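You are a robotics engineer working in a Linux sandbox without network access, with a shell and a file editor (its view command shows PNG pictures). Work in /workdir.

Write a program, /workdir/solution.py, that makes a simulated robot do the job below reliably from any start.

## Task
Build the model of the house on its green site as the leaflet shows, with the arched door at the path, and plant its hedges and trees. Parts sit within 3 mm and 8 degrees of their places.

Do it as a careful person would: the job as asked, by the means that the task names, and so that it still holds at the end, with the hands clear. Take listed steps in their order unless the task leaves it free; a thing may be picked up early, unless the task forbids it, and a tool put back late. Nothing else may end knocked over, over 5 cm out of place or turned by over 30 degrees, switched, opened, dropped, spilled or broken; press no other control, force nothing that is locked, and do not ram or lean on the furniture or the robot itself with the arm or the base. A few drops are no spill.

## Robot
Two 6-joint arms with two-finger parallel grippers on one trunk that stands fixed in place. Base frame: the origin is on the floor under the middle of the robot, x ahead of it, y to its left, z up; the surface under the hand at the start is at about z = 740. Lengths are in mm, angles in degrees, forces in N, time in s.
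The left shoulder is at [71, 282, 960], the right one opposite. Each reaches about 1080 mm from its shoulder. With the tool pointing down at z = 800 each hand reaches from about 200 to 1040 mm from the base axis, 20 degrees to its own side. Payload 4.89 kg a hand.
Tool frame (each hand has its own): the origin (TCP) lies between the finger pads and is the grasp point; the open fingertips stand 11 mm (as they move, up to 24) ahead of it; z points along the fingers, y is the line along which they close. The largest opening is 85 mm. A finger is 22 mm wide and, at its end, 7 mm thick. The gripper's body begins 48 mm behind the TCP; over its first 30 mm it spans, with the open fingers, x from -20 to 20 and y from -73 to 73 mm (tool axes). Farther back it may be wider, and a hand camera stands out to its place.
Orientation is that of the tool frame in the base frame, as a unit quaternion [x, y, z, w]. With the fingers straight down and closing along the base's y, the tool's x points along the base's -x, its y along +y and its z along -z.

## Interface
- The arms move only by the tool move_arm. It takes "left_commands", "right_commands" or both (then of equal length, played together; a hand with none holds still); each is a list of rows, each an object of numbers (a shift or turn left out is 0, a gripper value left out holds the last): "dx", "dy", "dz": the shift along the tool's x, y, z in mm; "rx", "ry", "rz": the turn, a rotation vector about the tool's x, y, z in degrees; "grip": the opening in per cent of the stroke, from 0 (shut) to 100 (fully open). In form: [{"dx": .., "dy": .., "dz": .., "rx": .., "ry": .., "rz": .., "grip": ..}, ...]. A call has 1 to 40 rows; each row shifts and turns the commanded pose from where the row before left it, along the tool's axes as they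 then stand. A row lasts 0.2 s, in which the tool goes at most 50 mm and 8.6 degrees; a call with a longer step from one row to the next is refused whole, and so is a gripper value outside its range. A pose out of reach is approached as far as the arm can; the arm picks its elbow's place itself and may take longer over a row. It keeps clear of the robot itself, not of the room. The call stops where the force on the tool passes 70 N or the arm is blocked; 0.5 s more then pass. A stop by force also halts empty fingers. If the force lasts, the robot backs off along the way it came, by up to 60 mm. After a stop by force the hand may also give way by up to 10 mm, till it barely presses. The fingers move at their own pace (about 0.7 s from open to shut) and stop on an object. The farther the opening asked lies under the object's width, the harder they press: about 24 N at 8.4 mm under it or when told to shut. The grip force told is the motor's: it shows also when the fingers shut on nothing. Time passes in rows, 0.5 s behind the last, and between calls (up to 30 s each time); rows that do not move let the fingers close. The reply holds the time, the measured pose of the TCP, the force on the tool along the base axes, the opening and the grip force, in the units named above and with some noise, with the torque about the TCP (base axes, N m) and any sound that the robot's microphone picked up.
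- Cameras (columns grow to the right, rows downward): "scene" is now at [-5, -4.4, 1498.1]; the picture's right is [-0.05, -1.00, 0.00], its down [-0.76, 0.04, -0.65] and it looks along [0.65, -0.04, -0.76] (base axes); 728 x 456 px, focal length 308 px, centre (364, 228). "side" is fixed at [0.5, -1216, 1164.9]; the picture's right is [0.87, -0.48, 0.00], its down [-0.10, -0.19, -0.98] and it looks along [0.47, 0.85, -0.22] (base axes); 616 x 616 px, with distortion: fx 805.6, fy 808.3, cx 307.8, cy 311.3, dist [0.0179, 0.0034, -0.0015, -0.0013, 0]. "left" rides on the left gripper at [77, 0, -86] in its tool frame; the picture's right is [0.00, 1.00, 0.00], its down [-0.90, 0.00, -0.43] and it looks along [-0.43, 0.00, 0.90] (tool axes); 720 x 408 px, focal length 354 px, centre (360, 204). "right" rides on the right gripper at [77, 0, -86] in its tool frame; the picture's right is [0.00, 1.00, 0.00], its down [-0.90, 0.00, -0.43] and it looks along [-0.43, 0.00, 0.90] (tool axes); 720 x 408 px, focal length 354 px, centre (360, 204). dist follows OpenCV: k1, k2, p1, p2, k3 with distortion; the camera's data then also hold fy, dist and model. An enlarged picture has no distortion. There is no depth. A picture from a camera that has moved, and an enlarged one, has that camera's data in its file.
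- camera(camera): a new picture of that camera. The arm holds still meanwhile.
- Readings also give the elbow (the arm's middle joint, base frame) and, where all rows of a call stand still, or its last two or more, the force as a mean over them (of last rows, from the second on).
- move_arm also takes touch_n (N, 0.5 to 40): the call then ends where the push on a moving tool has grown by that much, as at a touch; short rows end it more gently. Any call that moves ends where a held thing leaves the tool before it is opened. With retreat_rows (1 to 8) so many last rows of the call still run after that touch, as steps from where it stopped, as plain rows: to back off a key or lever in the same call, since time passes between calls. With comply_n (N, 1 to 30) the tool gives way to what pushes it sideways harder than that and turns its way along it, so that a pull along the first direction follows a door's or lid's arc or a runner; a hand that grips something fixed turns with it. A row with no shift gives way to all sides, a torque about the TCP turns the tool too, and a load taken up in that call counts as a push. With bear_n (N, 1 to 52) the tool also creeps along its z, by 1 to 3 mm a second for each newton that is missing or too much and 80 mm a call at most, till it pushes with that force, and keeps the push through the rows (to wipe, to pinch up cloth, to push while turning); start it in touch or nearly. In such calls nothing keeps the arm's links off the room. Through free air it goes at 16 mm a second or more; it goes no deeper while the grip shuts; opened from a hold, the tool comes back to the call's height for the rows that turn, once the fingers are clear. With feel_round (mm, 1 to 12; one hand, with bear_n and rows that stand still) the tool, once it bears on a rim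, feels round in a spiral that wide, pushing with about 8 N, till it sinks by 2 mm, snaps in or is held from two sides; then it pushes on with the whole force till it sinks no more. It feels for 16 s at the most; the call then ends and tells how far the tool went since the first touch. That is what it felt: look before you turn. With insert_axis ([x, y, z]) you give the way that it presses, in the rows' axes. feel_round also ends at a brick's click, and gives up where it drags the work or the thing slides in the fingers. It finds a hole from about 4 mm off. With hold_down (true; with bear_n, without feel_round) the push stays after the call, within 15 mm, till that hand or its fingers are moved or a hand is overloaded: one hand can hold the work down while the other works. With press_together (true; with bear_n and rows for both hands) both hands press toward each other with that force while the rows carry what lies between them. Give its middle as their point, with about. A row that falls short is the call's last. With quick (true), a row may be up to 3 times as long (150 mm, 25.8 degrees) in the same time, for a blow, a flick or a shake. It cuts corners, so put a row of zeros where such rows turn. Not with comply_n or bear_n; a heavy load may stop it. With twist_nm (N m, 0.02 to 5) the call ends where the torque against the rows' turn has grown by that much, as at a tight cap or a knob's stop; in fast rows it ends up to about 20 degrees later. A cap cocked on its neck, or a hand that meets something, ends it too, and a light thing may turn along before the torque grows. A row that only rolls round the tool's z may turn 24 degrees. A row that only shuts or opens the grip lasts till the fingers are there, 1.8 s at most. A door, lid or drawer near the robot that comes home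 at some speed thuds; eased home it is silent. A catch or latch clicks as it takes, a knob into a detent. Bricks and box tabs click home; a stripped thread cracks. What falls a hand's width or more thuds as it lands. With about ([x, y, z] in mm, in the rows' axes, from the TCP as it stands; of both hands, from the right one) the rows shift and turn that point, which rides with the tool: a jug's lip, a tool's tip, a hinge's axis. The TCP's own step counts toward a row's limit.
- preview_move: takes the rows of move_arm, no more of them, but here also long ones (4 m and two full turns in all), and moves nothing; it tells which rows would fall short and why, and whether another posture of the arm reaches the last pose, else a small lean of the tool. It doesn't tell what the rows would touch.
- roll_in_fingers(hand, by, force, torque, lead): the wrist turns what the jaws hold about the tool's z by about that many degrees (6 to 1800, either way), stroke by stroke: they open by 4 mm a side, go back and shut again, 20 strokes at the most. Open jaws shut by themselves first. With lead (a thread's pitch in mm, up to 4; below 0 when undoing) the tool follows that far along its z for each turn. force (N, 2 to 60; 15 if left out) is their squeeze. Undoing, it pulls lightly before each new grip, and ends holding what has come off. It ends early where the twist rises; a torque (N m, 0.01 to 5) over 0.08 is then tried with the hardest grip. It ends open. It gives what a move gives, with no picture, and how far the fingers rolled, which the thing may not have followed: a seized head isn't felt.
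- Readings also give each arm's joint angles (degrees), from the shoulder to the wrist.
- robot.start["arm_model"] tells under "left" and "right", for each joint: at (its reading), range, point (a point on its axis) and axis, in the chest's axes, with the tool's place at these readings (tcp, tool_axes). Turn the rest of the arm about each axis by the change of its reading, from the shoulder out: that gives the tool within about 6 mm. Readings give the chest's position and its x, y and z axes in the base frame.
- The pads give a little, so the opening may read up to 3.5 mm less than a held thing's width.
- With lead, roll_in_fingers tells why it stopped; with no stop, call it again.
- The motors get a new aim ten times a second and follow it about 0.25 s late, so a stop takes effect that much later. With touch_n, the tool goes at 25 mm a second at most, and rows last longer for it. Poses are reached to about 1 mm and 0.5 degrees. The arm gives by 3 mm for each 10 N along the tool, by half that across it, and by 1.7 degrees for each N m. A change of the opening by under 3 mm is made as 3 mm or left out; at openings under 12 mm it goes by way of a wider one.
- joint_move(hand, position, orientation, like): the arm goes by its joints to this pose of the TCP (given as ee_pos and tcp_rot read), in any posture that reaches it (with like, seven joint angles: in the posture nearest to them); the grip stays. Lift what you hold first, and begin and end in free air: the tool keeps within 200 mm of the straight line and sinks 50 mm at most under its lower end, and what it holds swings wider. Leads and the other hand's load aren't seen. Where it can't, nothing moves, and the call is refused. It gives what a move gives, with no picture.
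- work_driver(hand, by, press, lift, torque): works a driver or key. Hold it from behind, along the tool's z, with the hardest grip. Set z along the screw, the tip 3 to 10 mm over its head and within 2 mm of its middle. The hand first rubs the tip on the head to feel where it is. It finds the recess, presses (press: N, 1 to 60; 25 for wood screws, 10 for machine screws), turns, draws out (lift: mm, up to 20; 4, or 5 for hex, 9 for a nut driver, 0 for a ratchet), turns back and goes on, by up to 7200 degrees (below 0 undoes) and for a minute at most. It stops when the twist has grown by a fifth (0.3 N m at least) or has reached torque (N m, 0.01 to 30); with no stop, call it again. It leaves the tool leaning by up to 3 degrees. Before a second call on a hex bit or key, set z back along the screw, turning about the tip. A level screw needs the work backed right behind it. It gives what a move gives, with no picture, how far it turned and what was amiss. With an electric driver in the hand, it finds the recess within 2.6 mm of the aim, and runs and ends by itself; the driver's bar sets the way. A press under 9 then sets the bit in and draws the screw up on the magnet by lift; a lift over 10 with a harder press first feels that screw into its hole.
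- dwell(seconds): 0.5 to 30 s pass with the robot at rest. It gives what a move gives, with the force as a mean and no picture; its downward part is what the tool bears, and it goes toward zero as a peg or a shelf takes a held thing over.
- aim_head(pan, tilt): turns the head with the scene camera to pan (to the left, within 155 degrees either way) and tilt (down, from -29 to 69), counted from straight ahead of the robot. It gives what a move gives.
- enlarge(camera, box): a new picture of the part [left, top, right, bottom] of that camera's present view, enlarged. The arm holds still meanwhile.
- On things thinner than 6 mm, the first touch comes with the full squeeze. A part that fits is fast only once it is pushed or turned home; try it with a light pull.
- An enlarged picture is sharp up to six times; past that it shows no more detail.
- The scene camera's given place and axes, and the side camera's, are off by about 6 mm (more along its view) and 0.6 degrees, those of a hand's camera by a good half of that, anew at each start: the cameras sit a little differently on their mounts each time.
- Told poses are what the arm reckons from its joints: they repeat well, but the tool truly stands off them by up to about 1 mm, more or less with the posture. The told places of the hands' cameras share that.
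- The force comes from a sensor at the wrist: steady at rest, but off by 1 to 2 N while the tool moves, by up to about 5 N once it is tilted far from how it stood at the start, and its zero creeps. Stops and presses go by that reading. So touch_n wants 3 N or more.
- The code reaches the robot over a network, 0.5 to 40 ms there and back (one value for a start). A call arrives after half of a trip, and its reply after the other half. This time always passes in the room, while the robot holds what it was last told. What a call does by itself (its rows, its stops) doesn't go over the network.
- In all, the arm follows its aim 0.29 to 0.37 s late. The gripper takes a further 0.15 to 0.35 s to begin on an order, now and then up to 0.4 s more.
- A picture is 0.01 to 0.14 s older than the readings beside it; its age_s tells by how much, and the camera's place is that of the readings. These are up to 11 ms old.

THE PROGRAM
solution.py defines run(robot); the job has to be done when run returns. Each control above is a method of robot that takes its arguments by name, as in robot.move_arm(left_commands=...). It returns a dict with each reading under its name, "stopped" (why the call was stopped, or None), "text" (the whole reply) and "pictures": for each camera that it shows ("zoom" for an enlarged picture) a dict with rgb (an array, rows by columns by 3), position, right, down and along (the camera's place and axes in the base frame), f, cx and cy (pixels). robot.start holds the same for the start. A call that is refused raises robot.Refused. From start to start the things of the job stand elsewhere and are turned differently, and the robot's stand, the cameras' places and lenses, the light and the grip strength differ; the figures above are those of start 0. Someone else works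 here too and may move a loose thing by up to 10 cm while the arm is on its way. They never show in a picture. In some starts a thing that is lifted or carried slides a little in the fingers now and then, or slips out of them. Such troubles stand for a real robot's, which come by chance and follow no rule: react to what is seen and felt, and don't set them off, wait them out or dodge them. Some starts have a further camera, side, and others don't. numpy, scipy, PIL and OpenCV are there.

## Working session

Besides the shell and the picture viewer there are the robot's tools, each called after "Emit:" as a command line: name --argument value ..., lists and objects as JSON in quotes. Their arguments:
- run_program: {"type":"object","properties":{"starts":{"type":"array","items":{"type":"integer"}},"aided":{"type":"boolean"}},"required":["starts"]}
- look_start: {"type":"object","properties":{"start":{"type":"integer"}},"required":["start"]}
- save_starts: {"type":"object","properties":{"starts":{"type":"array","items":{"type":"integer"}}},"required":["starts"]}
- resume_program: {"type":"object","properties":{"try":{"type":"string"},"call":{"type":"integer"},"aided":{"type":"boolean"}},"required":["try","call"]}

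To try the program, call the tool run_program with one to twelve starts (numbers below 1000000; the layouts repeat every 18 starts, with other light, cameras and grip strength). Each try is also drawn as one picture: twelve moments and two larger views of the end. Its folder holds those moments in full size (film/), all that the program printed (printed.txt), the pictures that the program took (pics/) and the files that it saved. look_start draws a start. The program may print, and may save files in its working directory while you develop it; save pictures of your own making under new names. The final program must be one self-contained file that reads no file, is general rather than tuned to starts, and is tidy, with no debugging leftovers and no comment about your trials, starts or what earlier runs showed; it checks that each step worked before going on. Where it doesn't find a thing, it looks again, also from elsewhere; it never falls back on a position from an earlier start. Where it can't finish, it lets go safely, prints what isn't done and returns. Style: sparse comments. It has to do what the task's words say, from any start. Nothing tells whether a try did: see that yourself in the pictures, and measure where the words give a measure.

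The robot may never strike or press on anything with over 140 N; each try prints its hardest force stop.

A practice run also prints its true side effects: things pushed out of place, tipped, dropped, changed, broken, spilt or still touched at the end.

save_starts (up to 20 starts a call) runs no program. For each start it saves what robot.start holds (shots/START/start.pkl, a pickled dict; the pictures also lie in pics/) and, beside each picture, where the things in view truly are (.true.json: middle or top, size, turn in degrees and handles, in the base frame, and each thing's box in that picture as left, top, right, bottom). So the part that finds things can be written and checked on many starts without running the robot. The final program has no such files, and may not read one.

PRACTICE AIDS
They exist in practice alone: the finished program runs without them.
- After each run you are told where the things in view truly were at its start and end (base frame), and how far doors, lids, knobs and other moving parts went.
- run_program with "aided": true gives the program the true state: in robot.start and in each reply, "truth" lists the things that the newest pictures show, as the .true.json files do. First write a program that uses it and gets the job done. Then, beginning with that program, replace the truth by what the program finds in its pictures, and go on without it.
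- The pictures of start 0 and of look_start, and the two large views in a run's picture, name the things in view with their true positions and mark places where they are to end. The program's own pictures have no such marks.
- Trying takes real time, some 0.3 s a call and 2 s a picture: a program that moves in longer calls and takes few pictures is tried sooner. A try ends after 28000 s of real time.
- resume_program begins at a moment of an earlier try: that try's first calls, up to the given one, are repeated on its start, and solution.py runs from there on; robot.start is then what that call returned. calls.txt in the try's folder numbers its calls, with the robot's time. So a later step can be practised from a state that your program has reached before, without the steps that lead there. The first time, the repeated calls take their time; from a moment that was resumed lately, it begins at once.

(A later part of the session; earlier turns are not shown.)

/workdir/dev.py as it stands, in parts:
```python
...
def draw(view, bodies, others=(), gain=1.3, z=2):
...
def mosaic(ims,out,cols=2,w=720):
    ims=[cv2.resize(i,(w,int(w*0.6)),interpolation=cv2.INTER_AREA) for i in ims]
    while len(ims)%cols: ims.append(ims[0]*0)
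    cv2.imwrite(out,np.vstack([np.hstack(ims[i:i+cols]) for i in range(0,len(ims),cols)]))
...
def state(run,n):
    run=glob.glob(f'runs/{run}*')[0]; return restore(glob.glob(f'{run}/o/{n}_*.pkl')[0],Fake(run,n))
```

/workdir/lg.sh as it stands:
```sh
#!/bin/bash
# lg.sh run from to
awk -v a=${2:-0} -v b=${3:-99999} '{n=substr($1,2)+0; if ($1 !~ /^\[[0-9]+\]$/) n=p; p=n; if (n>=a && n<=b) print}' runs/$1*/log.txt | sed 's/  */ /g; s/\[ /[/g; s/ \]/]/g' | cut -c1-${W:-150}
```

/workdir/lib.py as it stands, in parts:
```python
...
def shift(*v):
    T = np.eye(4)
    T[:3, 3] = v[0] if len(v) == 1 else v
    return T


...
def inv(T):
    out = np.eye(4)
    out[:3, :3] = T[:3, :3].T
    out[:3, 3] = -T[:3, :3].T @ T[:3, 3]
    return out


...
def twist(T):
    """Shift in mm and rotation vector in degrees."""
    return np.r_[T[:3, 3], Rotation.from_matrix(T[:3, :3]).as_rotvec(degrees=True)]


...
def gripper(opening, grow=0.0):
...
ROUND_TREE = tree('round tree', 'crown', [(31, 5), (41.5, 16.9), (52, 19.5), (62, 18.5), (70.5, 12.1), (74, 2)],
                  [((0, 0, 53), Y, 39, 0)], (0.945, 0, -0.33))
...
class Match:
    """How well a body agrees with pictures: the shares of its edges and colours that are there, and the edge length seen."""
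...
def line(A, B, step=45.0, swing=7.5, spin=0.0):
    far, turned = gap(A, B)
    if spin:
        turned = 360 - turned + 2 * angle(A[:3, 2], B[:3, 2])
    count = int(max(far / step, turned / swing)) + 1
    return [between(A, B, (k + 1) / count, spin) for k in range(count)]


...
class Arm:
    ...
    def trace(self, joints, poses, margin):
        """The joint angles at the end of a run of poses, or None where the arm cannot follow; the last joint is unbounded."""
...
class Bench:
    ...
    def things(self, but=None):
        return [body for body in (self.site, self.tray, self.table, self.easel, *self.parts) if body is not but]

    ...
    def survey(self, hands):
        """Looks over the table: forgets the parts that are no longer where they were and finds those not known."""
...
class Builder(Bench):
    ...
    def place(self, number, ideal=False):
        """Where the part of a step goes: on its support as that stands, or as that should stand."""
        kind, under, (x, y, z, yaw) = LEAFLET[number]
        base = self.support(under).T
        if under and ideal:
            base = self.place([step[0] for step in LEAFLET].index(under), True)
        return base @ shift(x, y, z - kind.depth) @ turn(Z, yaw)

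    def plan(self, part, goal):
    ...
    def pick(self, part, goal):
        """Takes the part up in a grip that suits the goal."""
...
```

```bash
cd /workdir; W=170 ./lg.sh 017_start2 | grep -E "DONE|TROUBLE" | tr '\n' ';'; echo; W=170 ./lg.sh 017_start2 425 520
```

```text
[67] DONE 0 [0.5 0.3];[93] DONE 1 [0.1 0.4];[122] DONE 2 [0.3 0.1];[151] DONE 3 [0.2 0.1];[184] DONE 4 [0.6 0.5];[217] DONE 5 [1.1 1.8];[243] DONE 6 [0.4 0.1];[269] DONE 7 [0.3 0.2];[296] DONE 8 [0.6 0.1];[326] DONE 9 [1.6 0.4];[355] DONE 10 [1.5 0.3];[388] DONE 11 [1.3 0.4];[421] DONE 12 [1.6 1.];[448] DONE 13 [2.5 0.];[507] TROUBLE it does not go in;
[427] inspect 1s [-182.1 -292.1 -22. -0.2 -0.2 -86.] [-0.3 1.7 -0.9 0.]
[427] plan 0s right 9.7 [0. 0. 17.] pick -0.3 t0 o38 place 2.5 t0
[428] grip 38 37.6 [-0.5 0.5 1.6] 
[429] send r 3 miss [-0.4 0.6 0.1] [-0.2 0.2 -0.] F [-0.3 0.4 1.4] T [-5 -6 4] w 37.6 
[430] send r 16 6 miss [0.3 0.7 -0.4] [0.4 -0. -0.] F [0.2 0.6 1.5] T [-9 4 3] w 37.6 
[431] grip 0 28.0 [0. 0.8 1.8] 
[432] send r 7 miss [-0.1 -0. -0.7] [0.4 -0. -0.] F [0.2 0.5 -0.4] T [-8 4 4] w 28.0 
[433] send r 23 miss [-0.3 0.4 0.6] [0.3 -0. -0.3] F [0.2 0.3 -0.1] T [-5 3 5] w 28.0 
[436] measure 0.93/0.42 3 [-0.8 2.1 133.9 0.4 -0.1 -0.5] [0.2 -0.5 52.5 -0.1 0.2 -0.2] [-0.7 2.2 -1. 0.]
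[436] in hand [-2. 0.5 -0. 0.1 -0.1 -0.1]
[437] send r 3 miss [0.6 0.1 0.3] [0.1 -0. -0.1] F [-0.5 0.3 -0.7] T [-5 -8 5] w 28.0 
[438] send r 1 miss [0.2 0.1 -0.3] [0. -0.1 0.3] F [-0.5 0.5 -0.9] T [-8 -8 2] w 28.0 
[439] send r 4 7 miss [0.2 0.1 0.8] [0.2 -0.3 0.2] F [0.2 1.3 1.5] T [-7 0 5] w 28.0 
[440] send r 2 8 miss [0.8 -0.2 3.2] [0.1 -0.1 0.] F [-0.5 0.9 6.8] T [-11 5 5] w 28.0 
[443] measure 0.92/0.42 3 [0.8 -0.4 109.8 0. 0. -0.] [0.2 -0.6 52.8 -0. -0.1 -0.2] [-1.1 2.8 -1.1 0.]
[443] in hand [0.3 0. -0.1 -0.1 0. 0.]
[444] grip 36 36.0 [0. 1.2 0.7] 
[445] send r 8 miss [-0.4 -0.2 -0.4] [-0.1 -0.1 0.] F [0. 0.1 0.3] T [-4 1 2] w 36.4 
[448] measure 0.94/0.50 3 [0.9 -0.4 109.8 0. 0. 0.] [0.3 -0.5 52.8 -0. -0. -0.2] [-0.9 2.8 -1.1 0.]
[448] DONE 13 [2.5 0.]
[448] STEP 14 chimney
[448] plan 2s left 9.3 [0. 0. 16.] pick 0.1 t2 o28 place 2.2 t0
[449] send r 12 miss [0.2 -0.5 0.7] [-0.3 -0.2 0.1] F [0.5 1. 0.8] T [-22 11 4] w 36.4 
[450] grip 85 85.2 [0.3 0.9 0.7] 
[451] send l 9 miss [-0.2 0.5 -0.7] [0.2 0. -0.2] F [-0.1 0.9 0.7] T [-14 -1 0] w 85.2 
[454] inspect 1s [-112.8 310.9 -21.7 -0.2 -0.4 40.1] [-1.5 1.8 -1.1 0.]
[454] plan 1s left 8.9 [0. 0. 16.] pick -0.3 t0 o28 place 2.2 t0
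[455] grip 28 28.0 [0.1 1. 0.9] 
[456] send l 3 miss [0.3 -0. 0.4] [-0. -0. 0.2] F [0.4 0.5 0.7] T [-8 4 -1] w 28.0 
[457] send l 16 6 miss [-0.3 -0.1 -0.5] [-0. -0. -0.3] F [0.3 0.8 0.4] T [-10 3 -1] w 28.0 
[458] grip 0 18.0 [0.4 1. 0.7] 
[459] send l 7 miss [-0.2 -0.1 -0.1] [0. 0.1 -0.3] F [0.4 0.8 -0.4] T [-12 5 -1] w 18.0 
[460] send l 20 miss [-0.3 0.3 -0.6] [-0.3 -0.3 -0.] F [0.1 0.8 -0.1] T [-10 2 0] w 18.0 
[463] measure 0.86/0.73 3 [30.3 47.7 141.2 0.1 0.2 -0.1] [0.6 -0.6 110.2 -0. 0. 0.] [0.4 1.9 -1.2 0.]
[463] in hand [-2. 1.9 -0.9 -0.4 0.4 0.1]
[464] send l 3 miss [-0.3 0.1 -0.6] [0. 0.1 -0.] F [0.7 1.3 0.1] T [-19 9 2] w 18.0 
[465] send l 1 miss [-0.1 0. 0.] [0.1 0.3 -0.1] F [0.4 0.7 0.6] T [-10 5 2] w 18.0 
[466] send l 4 7 miss [0.4 -0.2 -0.1] [0.1 0.2 -0.1] F [0.6 0.9 0.5] T [-11 6 1] w 18.0 
[467] send l 2 8 miss [-0.2 -0.4 0.3] [0.2 0.2 -0.1] F [0.7 0.5 0.2] T [-7 4 0] w 18.0 
[470] measure 0.80/0.69 3 [26.9 45.5 116.6 0.2 2.9 -0.1] [-0.5 -0.5 109.8 -0. -0. 0.1] [0.1 2.6 -2.8 0.]
[470] in hand [-1.3 -0.1 1.4 0. 2.7 0.]
[471] send l 5 miss [-0.1 0.2 0.7] [0.1 0.3 -0.1] F [0.3 0.8 0.3] T [-12 2 0] w 18.0 
[472] send l 3 miss [-0.2 -0.1 0.3] [0.2 0.4 -0.2] F [0.5 1.2 0.1] T [-17 6 -2] w 18.0 
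[475] measure 0.87/0.68 3 [27.7 45.5 141.9 -0. -2.3 -0.3] [0.5 -0.6 109.9 -0. -0. 0.1] [0.9 2.7 -1.5 2.]
[475] in hand [1. 0.3 -0.7 0.2 -2.6 0.2]
[476] send l 3 miss [-0.1 0.2 -0.5] [0. 0.1 -0.] F [0.5 0.9 0.6] T [-12 5 1] w 18.0 
[477] send l 2 miss [0.4 -0.1 -0.1] [-0. 0. -0.] F [0.1 0.6 0.4] T [-7 2 -1] w 18.0 
[478] send l 5 7 miss [-0. 0.2 0.] [-0. 0. -0.] F [0.7 0.8 0.5] T [-9 6 1] w 18.0 
[479] send l 2 8 miss [0.2 -0.5 0.2] [-0. 0. 0.1] F [0.4 1.4 0.1] T [-17 3 1] w 18.0 
[482] measure 0.82/0.65 3 [27.1 45.3 116.8 -0. 2.6 0.1] [-0.2 -0.6 109.8 -0. -0. 0.2] [0.2 2.5 -2.6 0.]
[482] in hand [-0.9 -0.1 0.8 -0. 2.6 -0.]
[483] send l 5 miss [-0.2 0.2 0.5] [-0. 0. 0.1] F [0.6 1.2 0.] T [-16 10 -1] w 18.0 
[484] send l 3 miss [-0.2 0.8 0.4] [-0. 0. -0.] F [0.7 1.1 -0.2] T [-16 10 -2] w 18.0 
[487] measure 0.87/0.67 3 [27.5 46.3 143.3 -0.4 -3.3 0.1] [-0.2 -0.6 110. -0. -0. 0.2] [-0.7 2.6 -0.2 2.]
[487] in hand [2. 0.4 -1.9 0.4 -3.2 0.]
[488] send l 3 miss [-0.2 -0.8 -0.] [-0. 0. -0.] F [0.6 1.1 0.3] T [-15 6 -1] w 18.0 
[489] send l 2 miss [-0.2 -0.1 0.1] [-0.3 -0.2 0.2] F [0.6 0.7 0.8] T [-8 8 -1] w 18.0 
[490] send l 5 7 miss [-0.2 0.1 -0.2] [-0.3 -0.2 0.2] F [0.7 1.2 0.1] T [-16 6 2] w 18.0 
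[491] send l 2 8 miss [-0.7 -0.7 0.5] [-0.3 -0.3 0.5] F [0.3 0.9 0.9] T [-10 0 1] w 18.0 
[494] measure 0.82/0.69 3 [26.8 45.1 115.9 0. 3.3 0.2] [-0.2 -0.9 109.8 -0. -0. 0.3] [0.2 2.3 -2.5 1.]
[494] in hand [-2. -0.2 2. -0.3 3.6 0.3]
[495] send l 5 miss [-0.1 -0.7 -0.3] [-0.3 -0.2 0.5] F [0.3 1.1 -0.5] T [-14 2 -2] w 18.0 
[496] send l 3 miss [0.3 -0.6 -0.5] [-0.1 -0.1 0.] F [0.6 0.9 -0.3] T [-13 9 -1] w 18.0 
[499] measure 0.87/0.68 3 [28.2 44.9 142. -0.3 -3.6 0.2] [-0.4 -0.9 109.8 -0. -0. 0.3] [-0.1 3.2 -0.4 3.]
[499] in hand [2. 0.6 -1.6 0.3 -3.5 0.1]
[500] send l 3 miss [0.3 0.1 0.4] [-0. -0. 0.] F [0.6 0.8 0.5] T [-12 8 0] w 18.0 
[501] send l 2 miss [-0.8 0. -0.2] [-0.2 -0.2 0.1] F [0.6 0.6 0.4] T [-7 6 2] w 18.0 
[502] send l 5 7 miss [-0.4 0.1 0.4] [-0.2 -0.3 0.1] F [1. 1.3 0.9] T [-9 10 0] w 18.0 
[503] send l 2 8 miss [-0.9 0.3 0.3] [-0.2 -0.2 0.4] F [0.6 0.3 0.5] T [-12 5 1] w 18.0 
[506] measure 0.82/0.70 3 [29. 45.7 113.8 0.2 1.9 0.3] [-0.8 -1. 109.8 -0. -0. 0.4] [2.8 2.8 -4.6 0.]
[506] in hand [-3.3 -0.8 3.8 -0.4 2.1 0.1]
[507] send l 5 miss [-0.2 0.1 -0.2] [-0.2 -0.2 0.4] F [0.6 0.5 -0.5] T [-6 7 0] w 18.0 
[507] TROUBLE it does not go in
```

View /workdir/runs/017_start5/film.png

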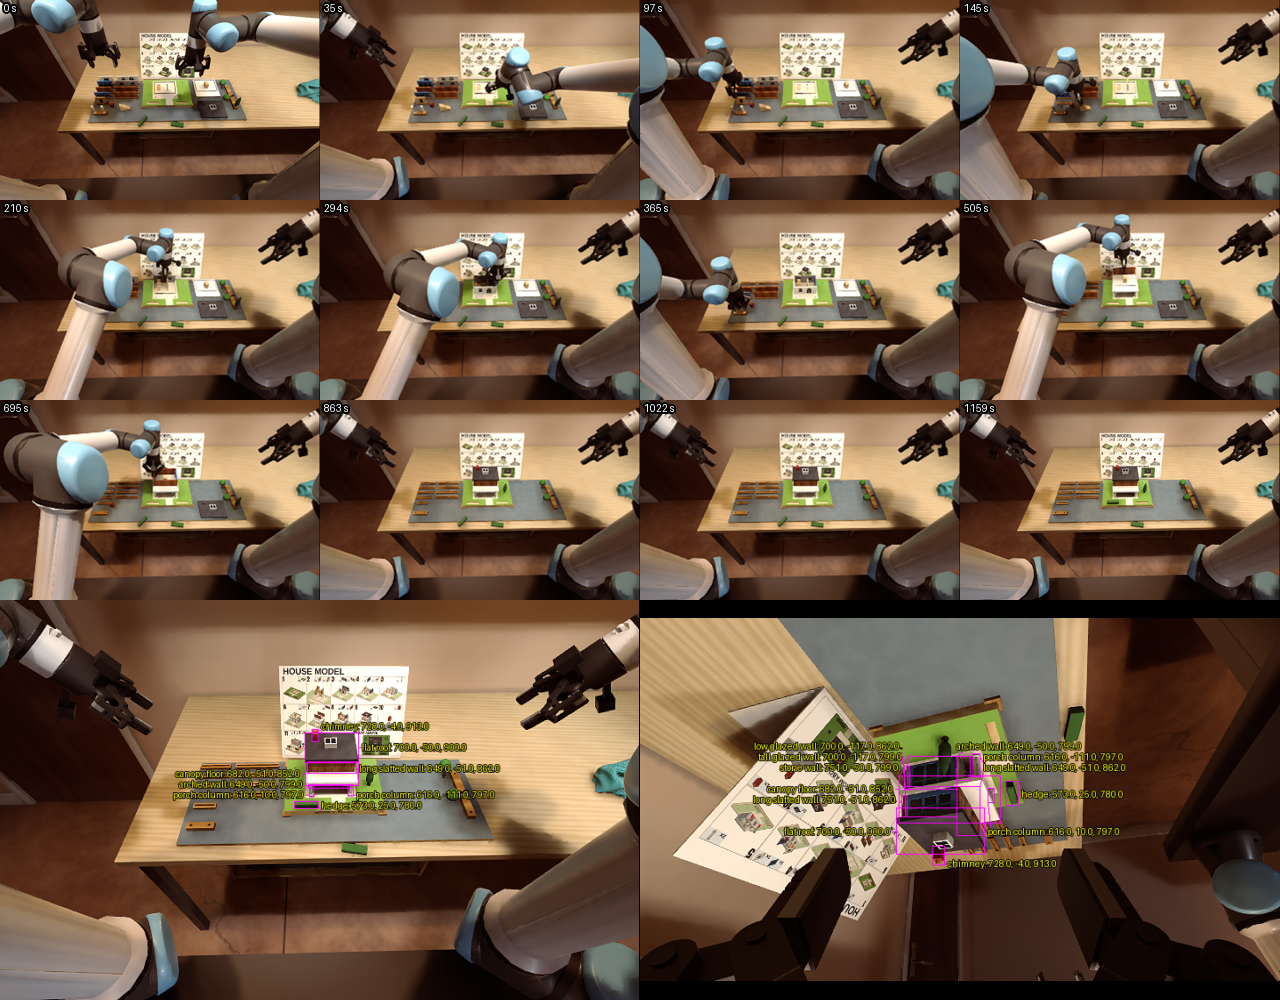

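```bash
cd /workdir; W=190 ./lg.sh 017_start5 0 30 | grep -v "  send\| grip"; W=190 ./lg.sh 017_start5 470 700 | grep -v " send\| grip"
```

```text
[1] send l 14 miss [0.3 -0.5 0.3] [-0.1 0. -0.] F [0.2 -0.3 0.4] T [6 0 0] w 85.2 
[2] send r 18 miss [-0.7 0.3 0.3] [0. 0. 0.] F [-0.1 -0.2 -0.5] T [4 -5 -2] w 85.2 
[6] send l 19 miss [-0.2 -0. -0.8] [-0.1 -0. -0.] F [0.4 -0.1 0.] T [1 4 -2] w 85.2 
[8] send l 12 miss [-0.3 0.7 -0.2] [0.3 -0. -0.] F [0.3 0.6 0.6] T [-8 6 -2] w 85.2 
[10] send l 7 miss [0.1 0.3 -0.6] [-0. 0.1 0.1] F [-0.3 0.3 -0.4] T [0 -3 0] w 85.2 
[12] send l 13 miss [0.1 -0.2 0.5] [-0.2 0.1 0.] F [0. 0.3 0.1] T [-4 1 -1] w 85.2 
[14] send l 20 miss [-0.8 -0.4 0.5] [0.2 -0.1 -0.1] F [-0.3 0.6 1.] T [-3 -7 1] w 85.2 
[15] send r 17 miss [0. 0.5 -0.5] [-0. 0. 0.] F [-0.5 -0.3 0.] T [5 -12 -2] w 85.2 
[17] send r 12 miss [-0.1 -0.7 0.2] [-0. 0.1 -0.] F [-0.4 0.1 1.4] T [0 -2 0] w 85.2 
[19] send r 7 miss [-0.6 0.7 0.3] [-0.2 -0.2 -0.1] F [0.3 0.2 -0.9] T [-5 1 -2] w 85.2 
[21] send r 13 miss [0.4 -0. 0.3] [0.1 -0.2 -0.1] F [0.1 0.2 -0.3] T [-2 -1 -1] w 85.2 
[23] send r 20 miss [1.8 -0.2 0.3] [0.2 0. 0.] F [0.2 0.7 -0.3] T [-6 -2 -4] w 85.2 
[26] CAL 6s [700.69, -49.11, 772.97, 0.0, 0.01, -0.03] easel [103.8 -51.8 -23.9 0.9 -0.6 -0.3] [-2.6 -5.1 10.1 -0.2 0. -0.1] [1.5 0.8 4.3 -0.4 0.2 0.2] [1.8 0.2 -5.8 -0.2 0.3 -0.1]
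[30] send l 13 miss [0.4 0. 0.4] [-0.1 -0.1 -0.1] F [-0.3 -0.1 0.1] T [4 -3 0] w 85.2 
[474] measure 0.95/0.45 3 [0.9 0.8 132.4 0. 0.1 0.2] [-0.1 -0.4 53. 0.1 -0.1 -0.1] [0.7 1.7 -1.1 0.]
[474] in hand [-0.3 -1.1 0.1 0.2 0.1 0.]
[481] measure 0.95/0.44 3 [-0.1 -0.2 109.9 0. 0.1 -0.3] [-0.1 -0.2 52.7 0. 0.1 -0.] [0.6 1.7 -0.7 0.]
[481] in hand [-0.1 0.2 0. -0.1 0.1 0.]
[486] measure 0.96/0.51 3 [0.1 -0.2 109.9 0.1 0.1 -0.3] [-0. 0. 52.9 0. 0. 0.] [0.8 1.6 -0.6 0.]
[486] DONE 13 [2.4 0.3]
[486] STEP 14 chimney
[486] plan 2s left 9.1 [0. 0. 16.] pick 0.2 t2 o28 place 2.2 t0
[492] inspect 1s [-133.9 320.4 -21.7 0.4 -0.4 71.] [0.9 1.2 -0.7 0.]
[492] plan 1s left 8.6 [0. 0. 16.] pick -0.3 t0 o28 place 2.2 t0
[501] measure 0.84/0.74 3 [30.7 46.1 142.3 0. -2.6 -0.8] [0.2 -0.4 109.7 -0. 0. -0.4] [0.5 0.9 0.2 1.]
[501] in hand [-0.9 0.7 -2. -0. -2.9 0.1]
[508] measure 0.72/0.79 3 [27.6 46.4 116.9 0.3 2.1 0.1] [0. 0.1 109.4 -0. 0. -0.2] [1.1 1.2 -1.2 2.]
[508] in hand [-1.1 0.3 1. -0.2 2. 0.1]
[513] measure 0.90/0.90 3 [27.9 45.6 116.7 -0.6 0.1 -0.6] [-0.1 0. 109.7 0. 0. -0.2] [0.7 0.7 -1.4 0.]
[513] DONE 14 [0.2 0.9]
[513] STEP 15 cypress
[513] plan 4s right 9.5 [3.6 0. 32.5] pick 0.9 t15 o32 place 3.3 t15
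[519] inspect 1s [-155.1 -415.7 -17.6 -0.4 0. -0.] 
[519] plan 3s right 9.3 [3.6 0. 32.5] pick 0.6 t15 o32 place 3.3 t15
[528] measure 0.83/0.44 3 [-44.2 -120.9 16.7 0.8 -0.4 45.1] 
[528] in hand [-0.6 -0.1 -0.6 -0.5 -0.5 0.1]
[535] measure 0.80/0.35 3 [-45.4 -122.5 -10.7 -0.2 0.5 44.6] 
[535] in hand [-0.1 0.2 0.2 -0.1 0.7 0.4]
[540] measure 0.87/0.76 3 [-45. -122.4 -10.9 -0.1 0.2 45.] 
[540] DONE 15 [0.3 0.2]
[540] STEP 16 round tree
[540] plan 3s right 25.4 [3.5 0. 46.9] pick 11.8 t48 o49 place 4.4 t30
[541] TROUBLE no free way
[545] SURVEY 13s missing ['arched wall']
[545] hedge [-240.4 134.2 -23.4] tilt 17 [4.1 1.3 -1.2 21.]
[545] hedge [74.1 86.4 -5.] tilt 10 [320.2 -47.1 17.5 21.]
[545] round tree [-6.7 -377.3 -15.7] tilt 78 
[545] round tree [-72.7 -430.6 -12.7] tilt 81 
[545] STEP 3 arched wall
[548] SURVEY 13s missing ['arched wall']
[548] hedge [-240.4 134.2 -23.4] tilt 17 [4.1 1.3 -1.2 21.]
[548] hedge [74.1 86.4 -5.] tilt 10 [320.2 -47.1 17.5 21.]
[548] round tree [-6.7 -377.3 -15.7] tilt 78 
[548] round tree [-72.7 -430.6 -12.7] tilt 81 
[561] SURVEY 106s missing ['arched wall', 'short white wall', 'staircase']
[561] hedge [-240.4 134.2 -23.4] tilt 17 [4.1 1.3 -1.2 21.]
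[561] hedge [74.1 86.4 -5.] tilt 10 [320.2 -47.1 17.5 21.]
[561] round tree [-6.7 -377.3 -15.7] tilt 78 
[561] round tree [-72.7 -430.6 -12.7] tilt 81 
[561] TROUBLE it is not to be seen
[564] SURVEY 36s missing ['arched wall']
[564] hedge [-240.4 134.2 -23.4] tilt 17 [4.1 1.3 -1.2 21.]
[564] hedge [74.1 86.4 -5.] tilt 10 [320.2 -47.1 17.5 21.]
[564] round tree [-6.7 -377.3 -15.7] tilt 78 
[564] round tree [-72.7 -430.6 -12.7] tilt 81 
[564] short white wall [-49.3 140.3 -19.4] tilt 4 [-47.4 75.1 -12.5 0.]
[564] staircase [177. 193.8 -10.9] tilt 87 [205.2 158. -31.6 0.]
[564] STEP 1 staircase
[564] plan 0s None
[567] SURVEY 12s missing ['arched wall']
[567] hedge [-240.4 134.2 -23.4] tilt 17 [4.1 1.3 -1.2 21.]
[567] hedge [74.1 86.4 -5.] tilt 10 [320.2 -47.1 17.5 21.]
[567] round tree [-6.7 -377.3 -15.7] tilt 78 
[567] round tree [-72.7 -430.6 -12.7] tilt 81 
[567] short white wall [-49.3 140.3 -19.4] tilt 4 [-47.4 75.1 -12.5 0.]
[567] staircase [177. 193.8 -10.9] tilt 87 [205.2 158. -31.6 0.]
[567] STEP 5 short white wall
[567] plan 40s None
[570] SURVEY 12s missing ['arched wall']
[570] hedge [-240.4 134.2 -23.4] tilt 17 [4.1 1.3 -1.2 21.]
[570] hedge [74.1 86.4 -5.] tilt 10 [320.2 -47.1 17.5 21.]
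[570] round tree [-6.7 -377.3 -15.7] tilt 78 
[570] round tree [-72.7 -430.6 -12.7] tilt 81 
[570] short white wall [-49.3 140.3 -19.4] tilt 4 [-47.4 75.1 -12.5 0.]
[570] staircase [177. 193.8 -10.9] tilt 87 [205.2 158. -31.6 0.]
[570] STEP 16 round tree
[570] plan 2s right 25.7 [3.5 0. 46.9] pick 12.1 t48 o49 place 4.4 t30
[570] TROUBLE no free way
[573] SURVEY 12s missing ['arched wall']
[573] hedge [-240.4 134.2 -23.4] tilt 17 [4.1 1.3 -1.2 21.]
[573] hedge [74.1 86.4 -5.] tilt 10 [320.2 -47.1 17.5 21.]
[573] round tree [-6.7 -377.3 -15.7] tilt 78 
[573] round tree [-72.7 -430.6 -12.7] tilt 81 
[573] short white wall [-49.3 140.3 -19.4] tilt 4 [-47.4 75.1 -12.5 0.]
[573] staircase [177. 193.8 -10.9] tilt 87 [205.2 158. -31.6 0.]
[573] STEP 17 round tree
[573] plan 6s right 27.6 [3.5 0. 46.9] pick 12.1 t48 o49 place 6.4 t30
[573] TROUBLE no free way
[576] SURVEY 12s missing ['arched wall']
[576] hedge [-240.4 134.2 -23.4] tilt 17 [4.1 1.3 -1.2 21.]
[576] hedge [74.1 86.4 -5.] tilt 10 [320.2 -47.1 17.5 21.]
[576] round tree [-6.7 -377.3 -15.7] tilt 78 
[576] round tree [-72.7 -430.6 -12.7] tilt 81 
[576] short white wall [-49.3 140.3 -19.4] tilt 4 [-47.4 75.1 -12.5 0.]
[576] staircase [177. 193.8 -10.9] tilt 87 [205.2 158. -31.6 0.]
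[576] STEP 17 round tree
[576] plan 5s right 27.6 [3.5 0. 46.9] pick 12.1 t48 o49 place 6.4 t30
[576] TROUBLE no free way
[579] SURVEY 12s missing ['arched wall']
[579] hedge [-240.4 134.2 -23.4] tilt 17 [4.1 1.3 -1.2 21.]
[579] hedge [74.1 86.4 -5.] tilt 10 [320.2 -47.1 17.5 21.]
[579] round tree [-6.7 -377.3 -15.7] tilt 78 
[579] round tree [-72.7 -430.6 -12.7] tilt 81 
[579] short white wall [-49.3 140.3 -19.4] tilt 4 [-47.4 75.1 -12.5 0.]
[579] staircase [177. 193.8 -10.9] tilt 87 [205.2 158. -31.6 0.]
[579] STEP 18 hedge
[579] plan 15s left 20.9 [-22. 0. 9.5] pick 1.4 t17 o26 place 2.1 t0
[583] inspect 1s [-243.5 132.8 -22.2 -24.9 -8.9 138.] [0.2 0.9 -0.2 21.]
[583] plan 14s left 21.1 [-22. 0. 9.5] pick 1.6 t20 o26 place 2.1 t0
[592] measure 0.79/0.75 3 [-125.9 77.3 14.9 3.9 2.9 -89.8] [0.7 1.4 -0.3 4.]
[592] in hand [-0.8 0.5 -1. -0.5 4.7 0.]
[602] measure 0.78/0.75 3 [-127. 74.9 -4.5 0.4 -0.6 -90.] [0.6 0.9 0.3 1.]
[602] in hand [-0.3 0.1 -0.1 -0.5 -0.3 -0.]
[607] measure 0.85/0.82 3 [-126.9 75. -4.8 0.7 -1. -90.2] [0.6 1. -0. 0.]
[607] DONE 18 [1.2 1.1]
[607] STEP 19 hedge
[607] plan 7s right 37.8 [-11. 0. 12.3] pick 8.8 t25 o26 place 9.3 t30
[613] TROUBLE it is not where it was
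[617] SURVEY 14s missing ['arched wall']
[617] round tree [-6.7 -377.3 -15.7] tilt 78 
[617] round tree [-72.7 -430.6 -12.7] tilt 81 
[617] short white wall [-49.3 140.3 -19.4] tilt 4 [-47.4 75.1 -12.5 0.]
[617] staircase [177. 193.8 -10.9] tilt 87 [205.2 158. -31.6 0.]
[617] hedge [69.4 112.1 -0.1] tilt 10 [195.5 39. 4.4 0.]
[617] STEP 19 hedge
[617] plan 5s left 21.6 [0.5 0. 12.1] pick 2.0 t21 o26 place 4.5 t15
[621] TROUBLE it is not where it was
[625] SURVEY 19s missing ['arched wall']
[625] round tree [-6.7 -377.3 -15.7] tilt 78 
[625] round tree [-72.7 -430.6 -12.7] tilt 81 
[625] short white wall [-49.3 140.3 -19.4] tilt 4 [-47.4 75.1 -12.5 0.]
[625] staircase [177. 193.8 -10.9] tilt 87 [205.2 158. -31.6 0.]
[625] hedge [-251.8 -60.8 -26.1] tilt 91 [-135.7 -132.8 -33.2 0.]
```

```bash
cd /workdir; W=170 ./lg.sh 017_start3 | grep -E "STEP|DONE|TROUBLE|SURVEY" | tr '\n' ';'; echo; W=170 ./lg.sh 017_start3 | grep STOP | awk '{print $1}' | tr '\n' ' '
```

```text
[37] SURVEY 62s missing [];[37] STEP 0 partition;[65] DONE 0 [0.4 0.1];[65] STEP 1 staircase;[70] TROUBLE it is not where it was;[74] SURVEY 22s missing ['staircase'];[74] STEP 1 staircase;[77] SURVEY 20s missing ['staircase'];[90] SURVEY 52s missing [];[119] DONE 1 [1.1 1.];[119] STEP 2 stone wall;[148] DONE 2 [0.4 0.3];[148] STEP 3 arched wall;[177] DONE 3 [0.1 0.3];[177] STEP 4 tall glazed wall;[210] DONE 4 [1.3 1.9];[210] STEP 5 short white wall;[221] TROUBLE it slipped out of the fingers;[227] SURVEY 4s missing [];[227] STEP 5 short white wall;[231] TROUBLE it is not where it was;[235] SURVEY 4s missing [];[235] STEP 6 column;[260] DONE 6 [0.4 0.2];[260] STEP 7 column;[286] DONE 7 [0.5 0.2];[286] STEP 8 canopy floor;[313] DONE 8 [0.8 0.2];[313] STEP 9 long slatted wall;[342] DONE 9 [1.6 0.4];[342] STEP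 10 long slatted wall;[372] DONE 10 [1.5 0.4];[372] STEP 11 low glazed wall;[409] DONE 11 [2.1 0.4];[409] STEP 12 short slatted wall;[442] TROUBLE it does not sit right;[447] SURVEY 5s missing [];[447] STEP 3 arched wall;[447] TROUBLE no grip suits;[450] SURVEY 2s missing [];[450] STEP 12 short slatted wall;[482] DONE 12 [1.6 0.8];[482] STEP 13 roof;[508] TROUBLE it does not sit right;[513] SURVEY 2s missing [];[513] STEP 13 roof;[538] TROUBLE it does not sit right;[543] SURVEY 2s missing [];[543] STEP 14 chimney;[636] TROUBLE it does not go in;
[434] [439] [557] [558] [559] [560] [561] [562] [563] [564] [565] [566] [567] [568] [569] [570] [571] [572] [581] [582] [583] [584] [585] [586] [587] [588] [589] [590] [591] [592] [593] [594] [595] [601] [602] [603] [604] [605] [606] [607] [608] [609] [610] [611] [612] [613] [614] [615] [621] [622] [623] [624] [625] [626] [627] [628] [629] [630] [631] [632] [633] [634] [635] 
```

```bash
cd /workdir; ls runs/017_start5/o | tr '\n' ' ' | cut -c1-600; cat > t.py <<'EOF'
from dev import *
B=state('017_start5',26)
import lib
keep=[]
reg=B.register
B.register=lambda v:(keep.append(v),reg(v))[1]
t=time.time(); B.survey(True); print(time.time()-t)
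V=keep[-1]
for p in B.parts:
    m=Match(p,V,B.things(p)); print(p.kind.name, twist(inv(B.site.T)@p.T)[:3], round(m.edges,2), round(m.colours,2), round(m.quality,2), round(m.length))
mosaic([draw(v,B.parts,B.things()) for v in (V[1],V[2],V[3],V[5],V[6],V[4])],'v/a.jpg',2,760)
EOF
python3 t.py
```

```text
104_measure_load.pkl 107.jpg 114_measure_load.pkl 117.jpg 122.jpg 122_step.pkl 124_inspect.pkl 127.jpg 133_measure_load.pkl 136.jpg 143_measure_load.pkl 146.jpg 151.jpg 151_step.pkl 153_inspect.pkl 156.jpg 162_measure_load.pkl 165.jpg 176_measure_load.pkl 179.jpg 184.jpg 184_step.pkl 186_inspect.pkl 189.jpg 195_measure_load.pkl 198.jpg 209_measure_load.pkl 212.jpg 217.jpg 217_step.pkl 219_inspect.pkl 222.jpg 228_measure_load.pkl 231.jpg 235_measure_load.pkl 238.jpg 243.jpg 243_step.pkl 245_inspect.pkl 248.jpg 254_measure_load.pkl 257.jpg 261_measure_load.pkl 264.jpg 269.jpg 269_step.pkl 26_sur
59.21573257446289
column [-184.53  406.56  -18.11] 0.93 0.59 0.83 213
column [-184.47  354.73  -18.15] 0.92 0.47 0.79 236
cypress [-154.74 -415.9   -18.21] 0.92 0.72 0.86 203
partition [-108.57  383.94  -18.99] 0.93 0.63 0.84 354
long slatted wall [-65.24 241.96 -19.  ] 0.98 0.93 0.96 446
low glazed wall [-66.39 383.64 -19.25] 0.95 0.71 0.88 715
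long slatted wall [-22.37 241.63 -19.05] 0.98 0.82 0.93 403
short slatted wall [-22.82 383.66 -19.14] 0.95 0.77 0.89 347
stone wall [ 21.39 241.95 -18.93] 0.95 0.88 0.93 589
tall glazed wall [ 21.96 384.33 -18.62] 0.96 0.78 0.91 796
arched wall [ 63.71 241.83 -19.07] 0.95 0.97 0.96 608
short white wall [ 63.36 383.86 -19.08] 0.96 0.69 0.88 444
canopy floor [  21.21 -272.32  -22.8 ] 0.98 0.83 0.93 1976
roof [-169.96 -272.18  -22.19] 0.96 0.81 0.92 1325
staircase [-157.42  237.48  -22.21] 0.93 0.77 0.88 639
hedge [-240.37  134.17  -23.44] 0.88 0.69 0.82 525
hedge [74.15 86.42 -5.02] 0.79 0.67 0.75 361
round tree [  -6.7  -377.29  -15.69] 0.91 0.66 0.84 302
round tree [ -72.68 -430.63  -12.73] 0.86 0.77 0.83 223
chimney [-132.98  320.97  -21.7 ] 0.91 0.84 0.89 272
```

View /workdir/v/a.jpg

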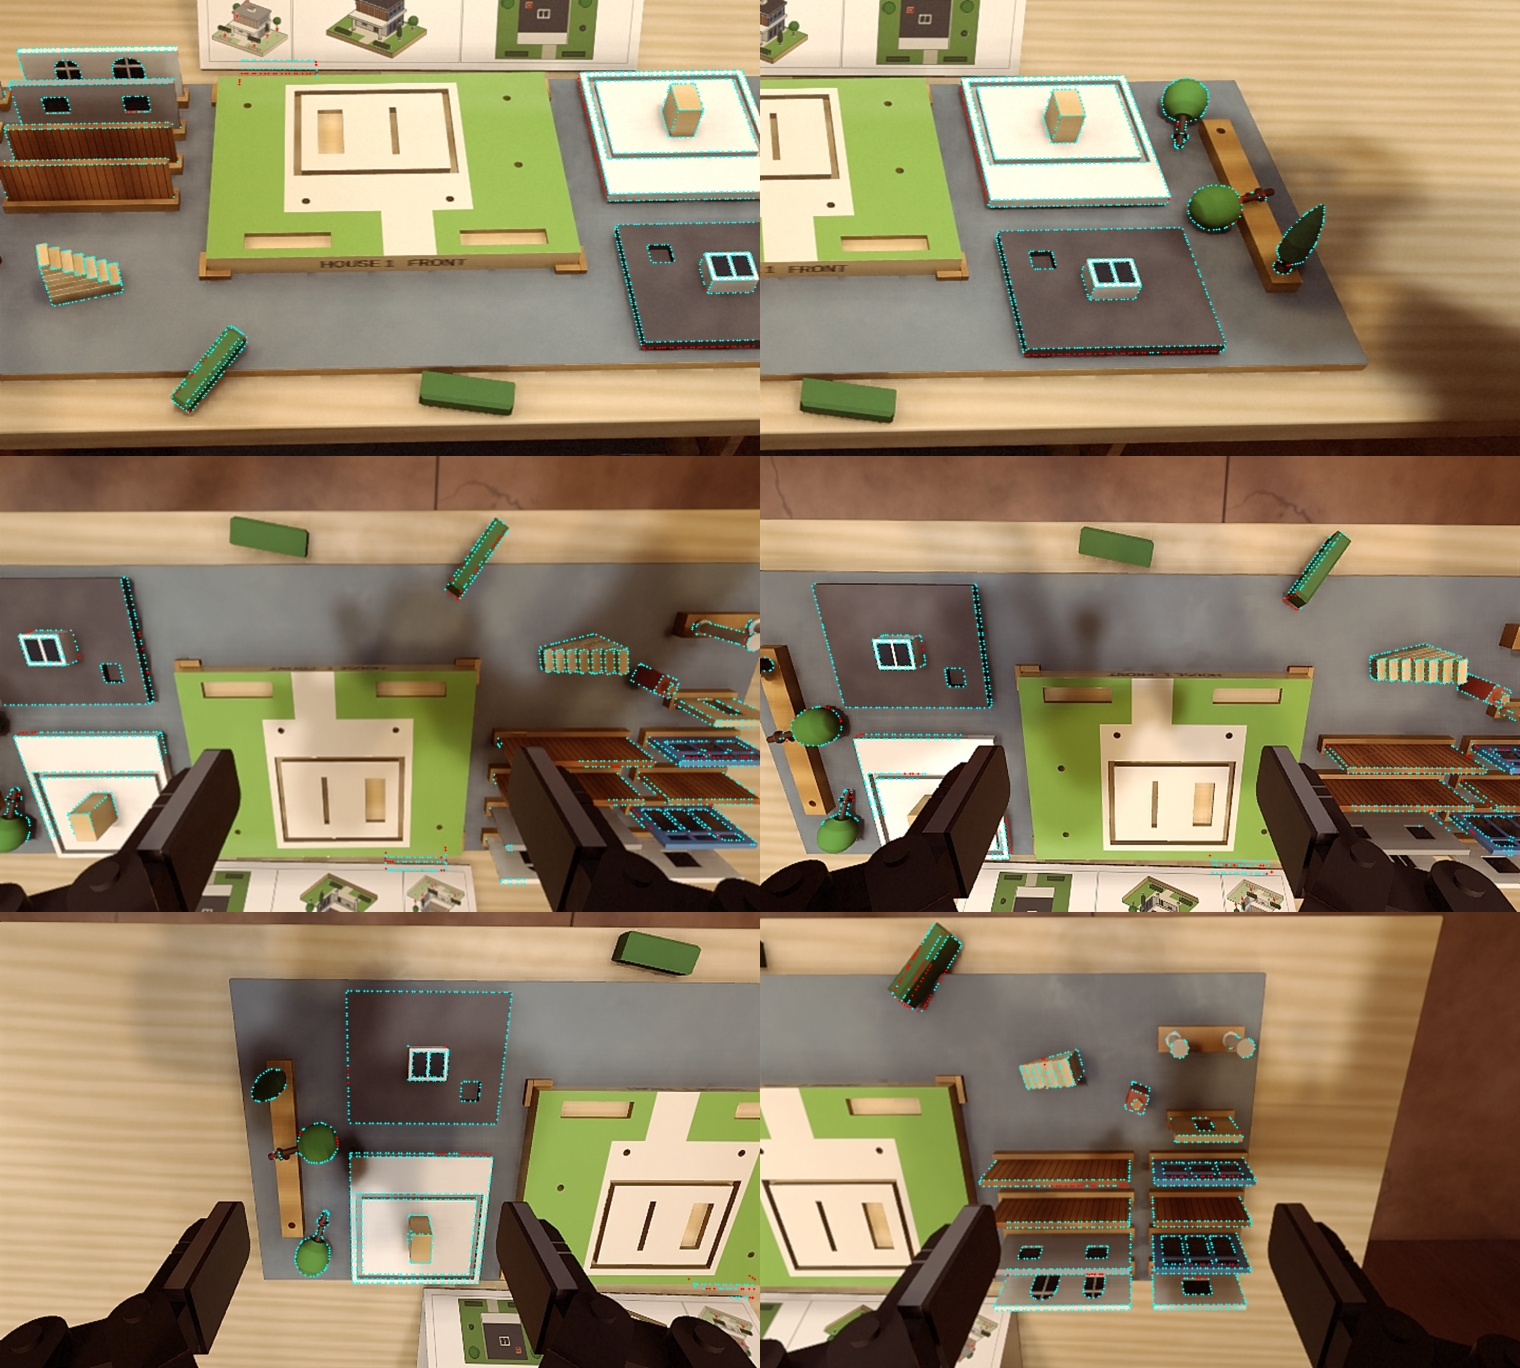

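```bash
cd /workdir; cat > t.py <<'EOF'
from dev import *
B=state('017_start5',540)
goal=B.place(16,True)
part=min([p for p in B.parts if p.kind is ROUND_TREE],key=lambda p:np.linalg.norm(p.middle-goal[:3,3]))
import cProfile,pstats
pr=cProfile.Profile(); pr.enable(); plan=B.plan(part,goal); pr.disable(); pstats.Stats(pr).sort_stats('cumtime').print_stats(9)
arm=plan.arm; print(plan.pick.T, arm.aim, arm.joints, arm.limits.T)
above=plan.pick.T@shift(0,0,-60)
j=arm.joints
for T in line(shift(0,0,60)@arm.aim,shift(0,0,60)@above,20)[::3]:
    j2=arm.trace(j,[T],-100); print(j2); j=j if j2 is None else j2
print(len(gripper(20).cloud),[len(b.shape.cloud) for b in B.things()])
EOF
python3 t.py | grep -v "^$" | cut -c1-150; W=150 ./lg.sh 017_start6 | grep -v " send\| grip\|in hand" | awk '/STEP 8/,/STEP 9/' ;  W=150 ./lg.sh 017_start6 500 | grep -v " send\| grip\|in hand" | awk '/STEP 15/,0'
```

```text
         3508228 function calls (3506416 primitive calls) in 3.573 seconds
   Ordered by: cumulative time
   List reduced from 198 to 9 due to restriction <9>
   ncalls  tottime  percall  cumtime  percall filename:lineno(function)
        1    0.000    0.000    3.573    3.573 /workdir/lib.py:1509(plan)
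        1    0.003    0.003    3.573    3.573 /workdir/lib.py:1220(best_plan)
       56    0.003    0.000    3.187    0.057 /workdir/lib.py:1188(stance)
  620/288    0.001    0.000    2.015    0.007 {built-in method builtins.all}
      698    0.001    0.000    2.015    0.003 /workdir/lib.py:1197(<genexpr>)
      410    0.006    0.000    2.014    0.005 /workdir/lib.py:1059(reaches)
      410    0.080    0.000    1.479    0.004 /workdir/lib.py:1042(trace)
      592    0.032    0.000    1.111    0.002 /workdir/lib.py:255(clearance)
      124    0.002    0.000    1.013    0.008 /workdir/lib.py:1178(room)
[[  -0.64    0.31   -0.71  754.22]
 [   0.21    0.95    0.23 -446.12]
 [   0.74   -0.     -0.67  778.91]
 [   0.      0.      0.      1.  ]] [[  -0.68   -0.71    0.18  642.36]
 [  -0.69    0.71    0.17 -183.41]
 [  -0.25   -0.01   -0.97  873.71]
 [   0.      0.      0.      1.  ]] [  6.4  23.2 109.1 144.2  81.5 -37.8] [[-170.  -95.    2.  -66. -170. -175.]
 [ 170.  112.  164.  273.  170.  175.]]
[  4.28  19.44 102.73 130.36  80.21 -36.27]
[ -1.11  25.07  92.74 115.02  78.3  -31.48]
[ -5.4   32.71  80.21  99.16  78.45 -25.71]
[ -8.81  42.37  64.6   82.53  80.1  -18.72]
[-11.56  54.9   43.69  63.88  82.78 -10.48]
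None
2395 [257, 2416, 241, 190, 372, 372, 542, 227, 235, 245, 235, 245, 241, 251, 241, 251, 642, 615, 638, 291, 291, 624, 624, 180]
[269] STEP 8 canopy floor
[269] plan 0s right 8.6 [-12. 0. 27.] pick 0.4 t0 o32 place 0.2 t0
[275] inspect 1s [21.1 -271.9 -22.3 -0.2 0. -0.1] [-0. 0.4 -4.6 0.]
[275] plan 0s right 7.8 [-12. 0. 27.] pick -0.3 t0 o32 place 0.2 t0
[280] TROUBLE it slipped out of the fingers
[286] SURVEY 6s missing []
[286] roof [-164. -293.2 -22.] tilt 0 [-0.1 -0.4 -4.3 0.]
[286] hedge [-247.9 94.8 -23.2] tilt 17 [-0.6 0.3 -3.8 17.]
[286] hedge [70.1 70.3 1.] tilt 9 [319.2 -22.4 20.7 17.]
[286] round tree [31. -446.6 -17.4] tilt 74 
[286] round tree [-28.4 -421.1 -9.3] tilt 83 
[286] chimney [-134.1 285.7 -21.9] tilt 1 [-1.3 0.2 -4.7 0.]
[286] canopy floor [19.3 -272.8 -23.6] tilt 3 [-1.8 0. -5.1 0.]
[286] STEP 8 canopy floor
[286] plan 0s right 8.6 [-12. 0. 27.] pick 0.5 t3 o32 place 0.2 t0
[290] inspect 1s [21.7 -272.5 -23.2 -0.3 1. -0.6] [-0.1 0.1 -5.2 0.]
[290] plan 0s right 7.9 [-12. 0. 27.] pick -0.3 t1 o32 place 0.2 t0
[299] measure 0.94/0.66 3 [-1.1 0.5 77.3 0.2 -1. 0.1] [-0.6 0.6 -5.4 1.]
[306] measure 0.94/0.67 3 [-0.2 0.2 52.5 -0. 0. 0.2] [-1.1 0.4 -4.8 0.]
[311] measure 0.95/0.72 3 [-0. 0.3 52.5 -0.1 0. 0.2] [-1. 0.5 -4.8 0.]
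[311] DONE 8 [0.6 0.2]
[311] STEP 9 long slatted wall
[506] STEP 15 cypress
[506] plan 4s right 9.8 [3.6 0. 32.5] pick 0.8 t15 o32 place 3.6 t15
[512] inspect 1s [-155.2 -415.8 -17.7 -0.6 0. 0.] 
[512] plan 3s right 9.6 [3.6 0. 32.5] pick 0.6 t14 o32 place 3.6 t15
[518] TROUBLE it slipped out of the fingers
[524] SURVEY 10s missing []
[524] hedge [-247.9 94.8 -23.2] tilt 17 [0.4 0.3 -3.8 16.]
[524] hedge [70.1 70.3 1.] tilt 9 [320.2 -22.4 20.7 16.]
[524] round tree [31. -446.6 -17.4] tilt 74 
[524] round tree [-28.4 -421.1 -9.3] tilt 83 
[524] arched wall [-73.2 144.4 -23.7] tilt 3 [-24. 142.6 -20.5 0.]
[524] cypress [-203. -416.1 -7.4] tilt 92 
[524] STEP 3 arched wall
[524] plan 14s None
[527] SURVEY 2s missing []
[527] hedge [-247.9 94.8 -23.2] tilt 17 [0.4 0.3 -3.8 16.]
[527] hedge [70.1 70.3 1.] tilt 9 [320.2 -22.4 20.7 16.]
[527] round tree [31. -446.6 -17.4] tilt 74 
[527] round tree [-28.4 -421.1 -9.3] tilt 83 
[527] arched wall [-73.2 144.4 -23.7] tilt 3 [-24. 142.6 -20.5 0.]
[527] cypress [-203. -416.1 -7.4] tilt 92 
[527] STEP 15 cypress
[527] plan 10s right 33.3 [3.2 0. 42.8] pick 12.6 t47 o32 place 11.4 t45
[531] inspect 1s [-200.6 -419. -11.7 -48.9 78.8 47.7] 
[531] plan 8s right 33.6 [1.4 0. 44.6] pick 10.2 t44 o32 place 11.4 t45
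[541] measure 0.86/0.63 3 [-46.1 -121.8 10.9 1. -0.1 46.2] 
[545] measure 0.85/0.62 3 [-44.4 -121.5 16.2 -0.2 0.4 47.4] 
[555] measure 0.81/0.63 3 [-42.6 -122.2 -11. -0.1 0. 44.9] 
[560] measure 0.90/0.79 3 [-42.6 -122.5 -10.9 0.3 -0.5 44.6] 
[560] DONE 15 [2.3 0.6]
[560] STEP 16 round tree
[560] plan 3s right 21.9 [5. 0. 44.3] pick 9.3 t44 o49 place 4.4 t30
[565] TROUBLE it is not where it was
[569] SURVEY 5s missing []
[569] hedge [-247.9 94.8 -23.2] tilt 17 [0.4 0.3 -3.8 16.]
[569] hedge [70.1 70.3 1.] tilt 9 [320.2 -22.4 20.7 16.]
[569] round tree [-28.4 -421.1 -9.3] tilt 83 
[569] arched wall [-73.2 144.4 -23.7] tilt 3 [-24. 142.6 -20.5 0.]
[569] round tree [96.8 -433.7 -22.9] tilt 65 
[569] STEP 16 round tree
[569] plan 1s right 18.7 [-7. 0. 40.9] pick 6.4 t35 o49 place 4.6 t30
[573] TROUBLE it is not where it was
[577] SURVEY 9s missing ['round tree']
[577] hedge [-247.9 94.8 -23.2] tilt 17 [0.4 0.3 -3.8 16.]
[577] hedge [70.1 70.3 1.] tilt 9 [320.2 -22.4 20.7 16.]
[577] round tree [-28.4 -421.1 -9.3] tilt 83 
[577] arched wall [-73.2 144.4 -23.7] tilt 3 [-24. 142.6 -20.5 0.]
[577] STEP 17 round tree
[577] plan 8s right 33.2 [-1.4 0. 51.6] pick 8.3 t40 o49 place 11.4 t45
[581] inspect 1s [-27.7 -420.3 -9.2 102.3 32.5 -115.4] 
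[581] plan 8s right 34.5 [-1.4 0. 51.6] pick 9.6 t41 o49 place 11.4 t45
[590] measure 0.87/0.68 3 [57.2 -132.2 14. -5.7 -15.8 -27.8] 
[590] TROUBLE no free way
```

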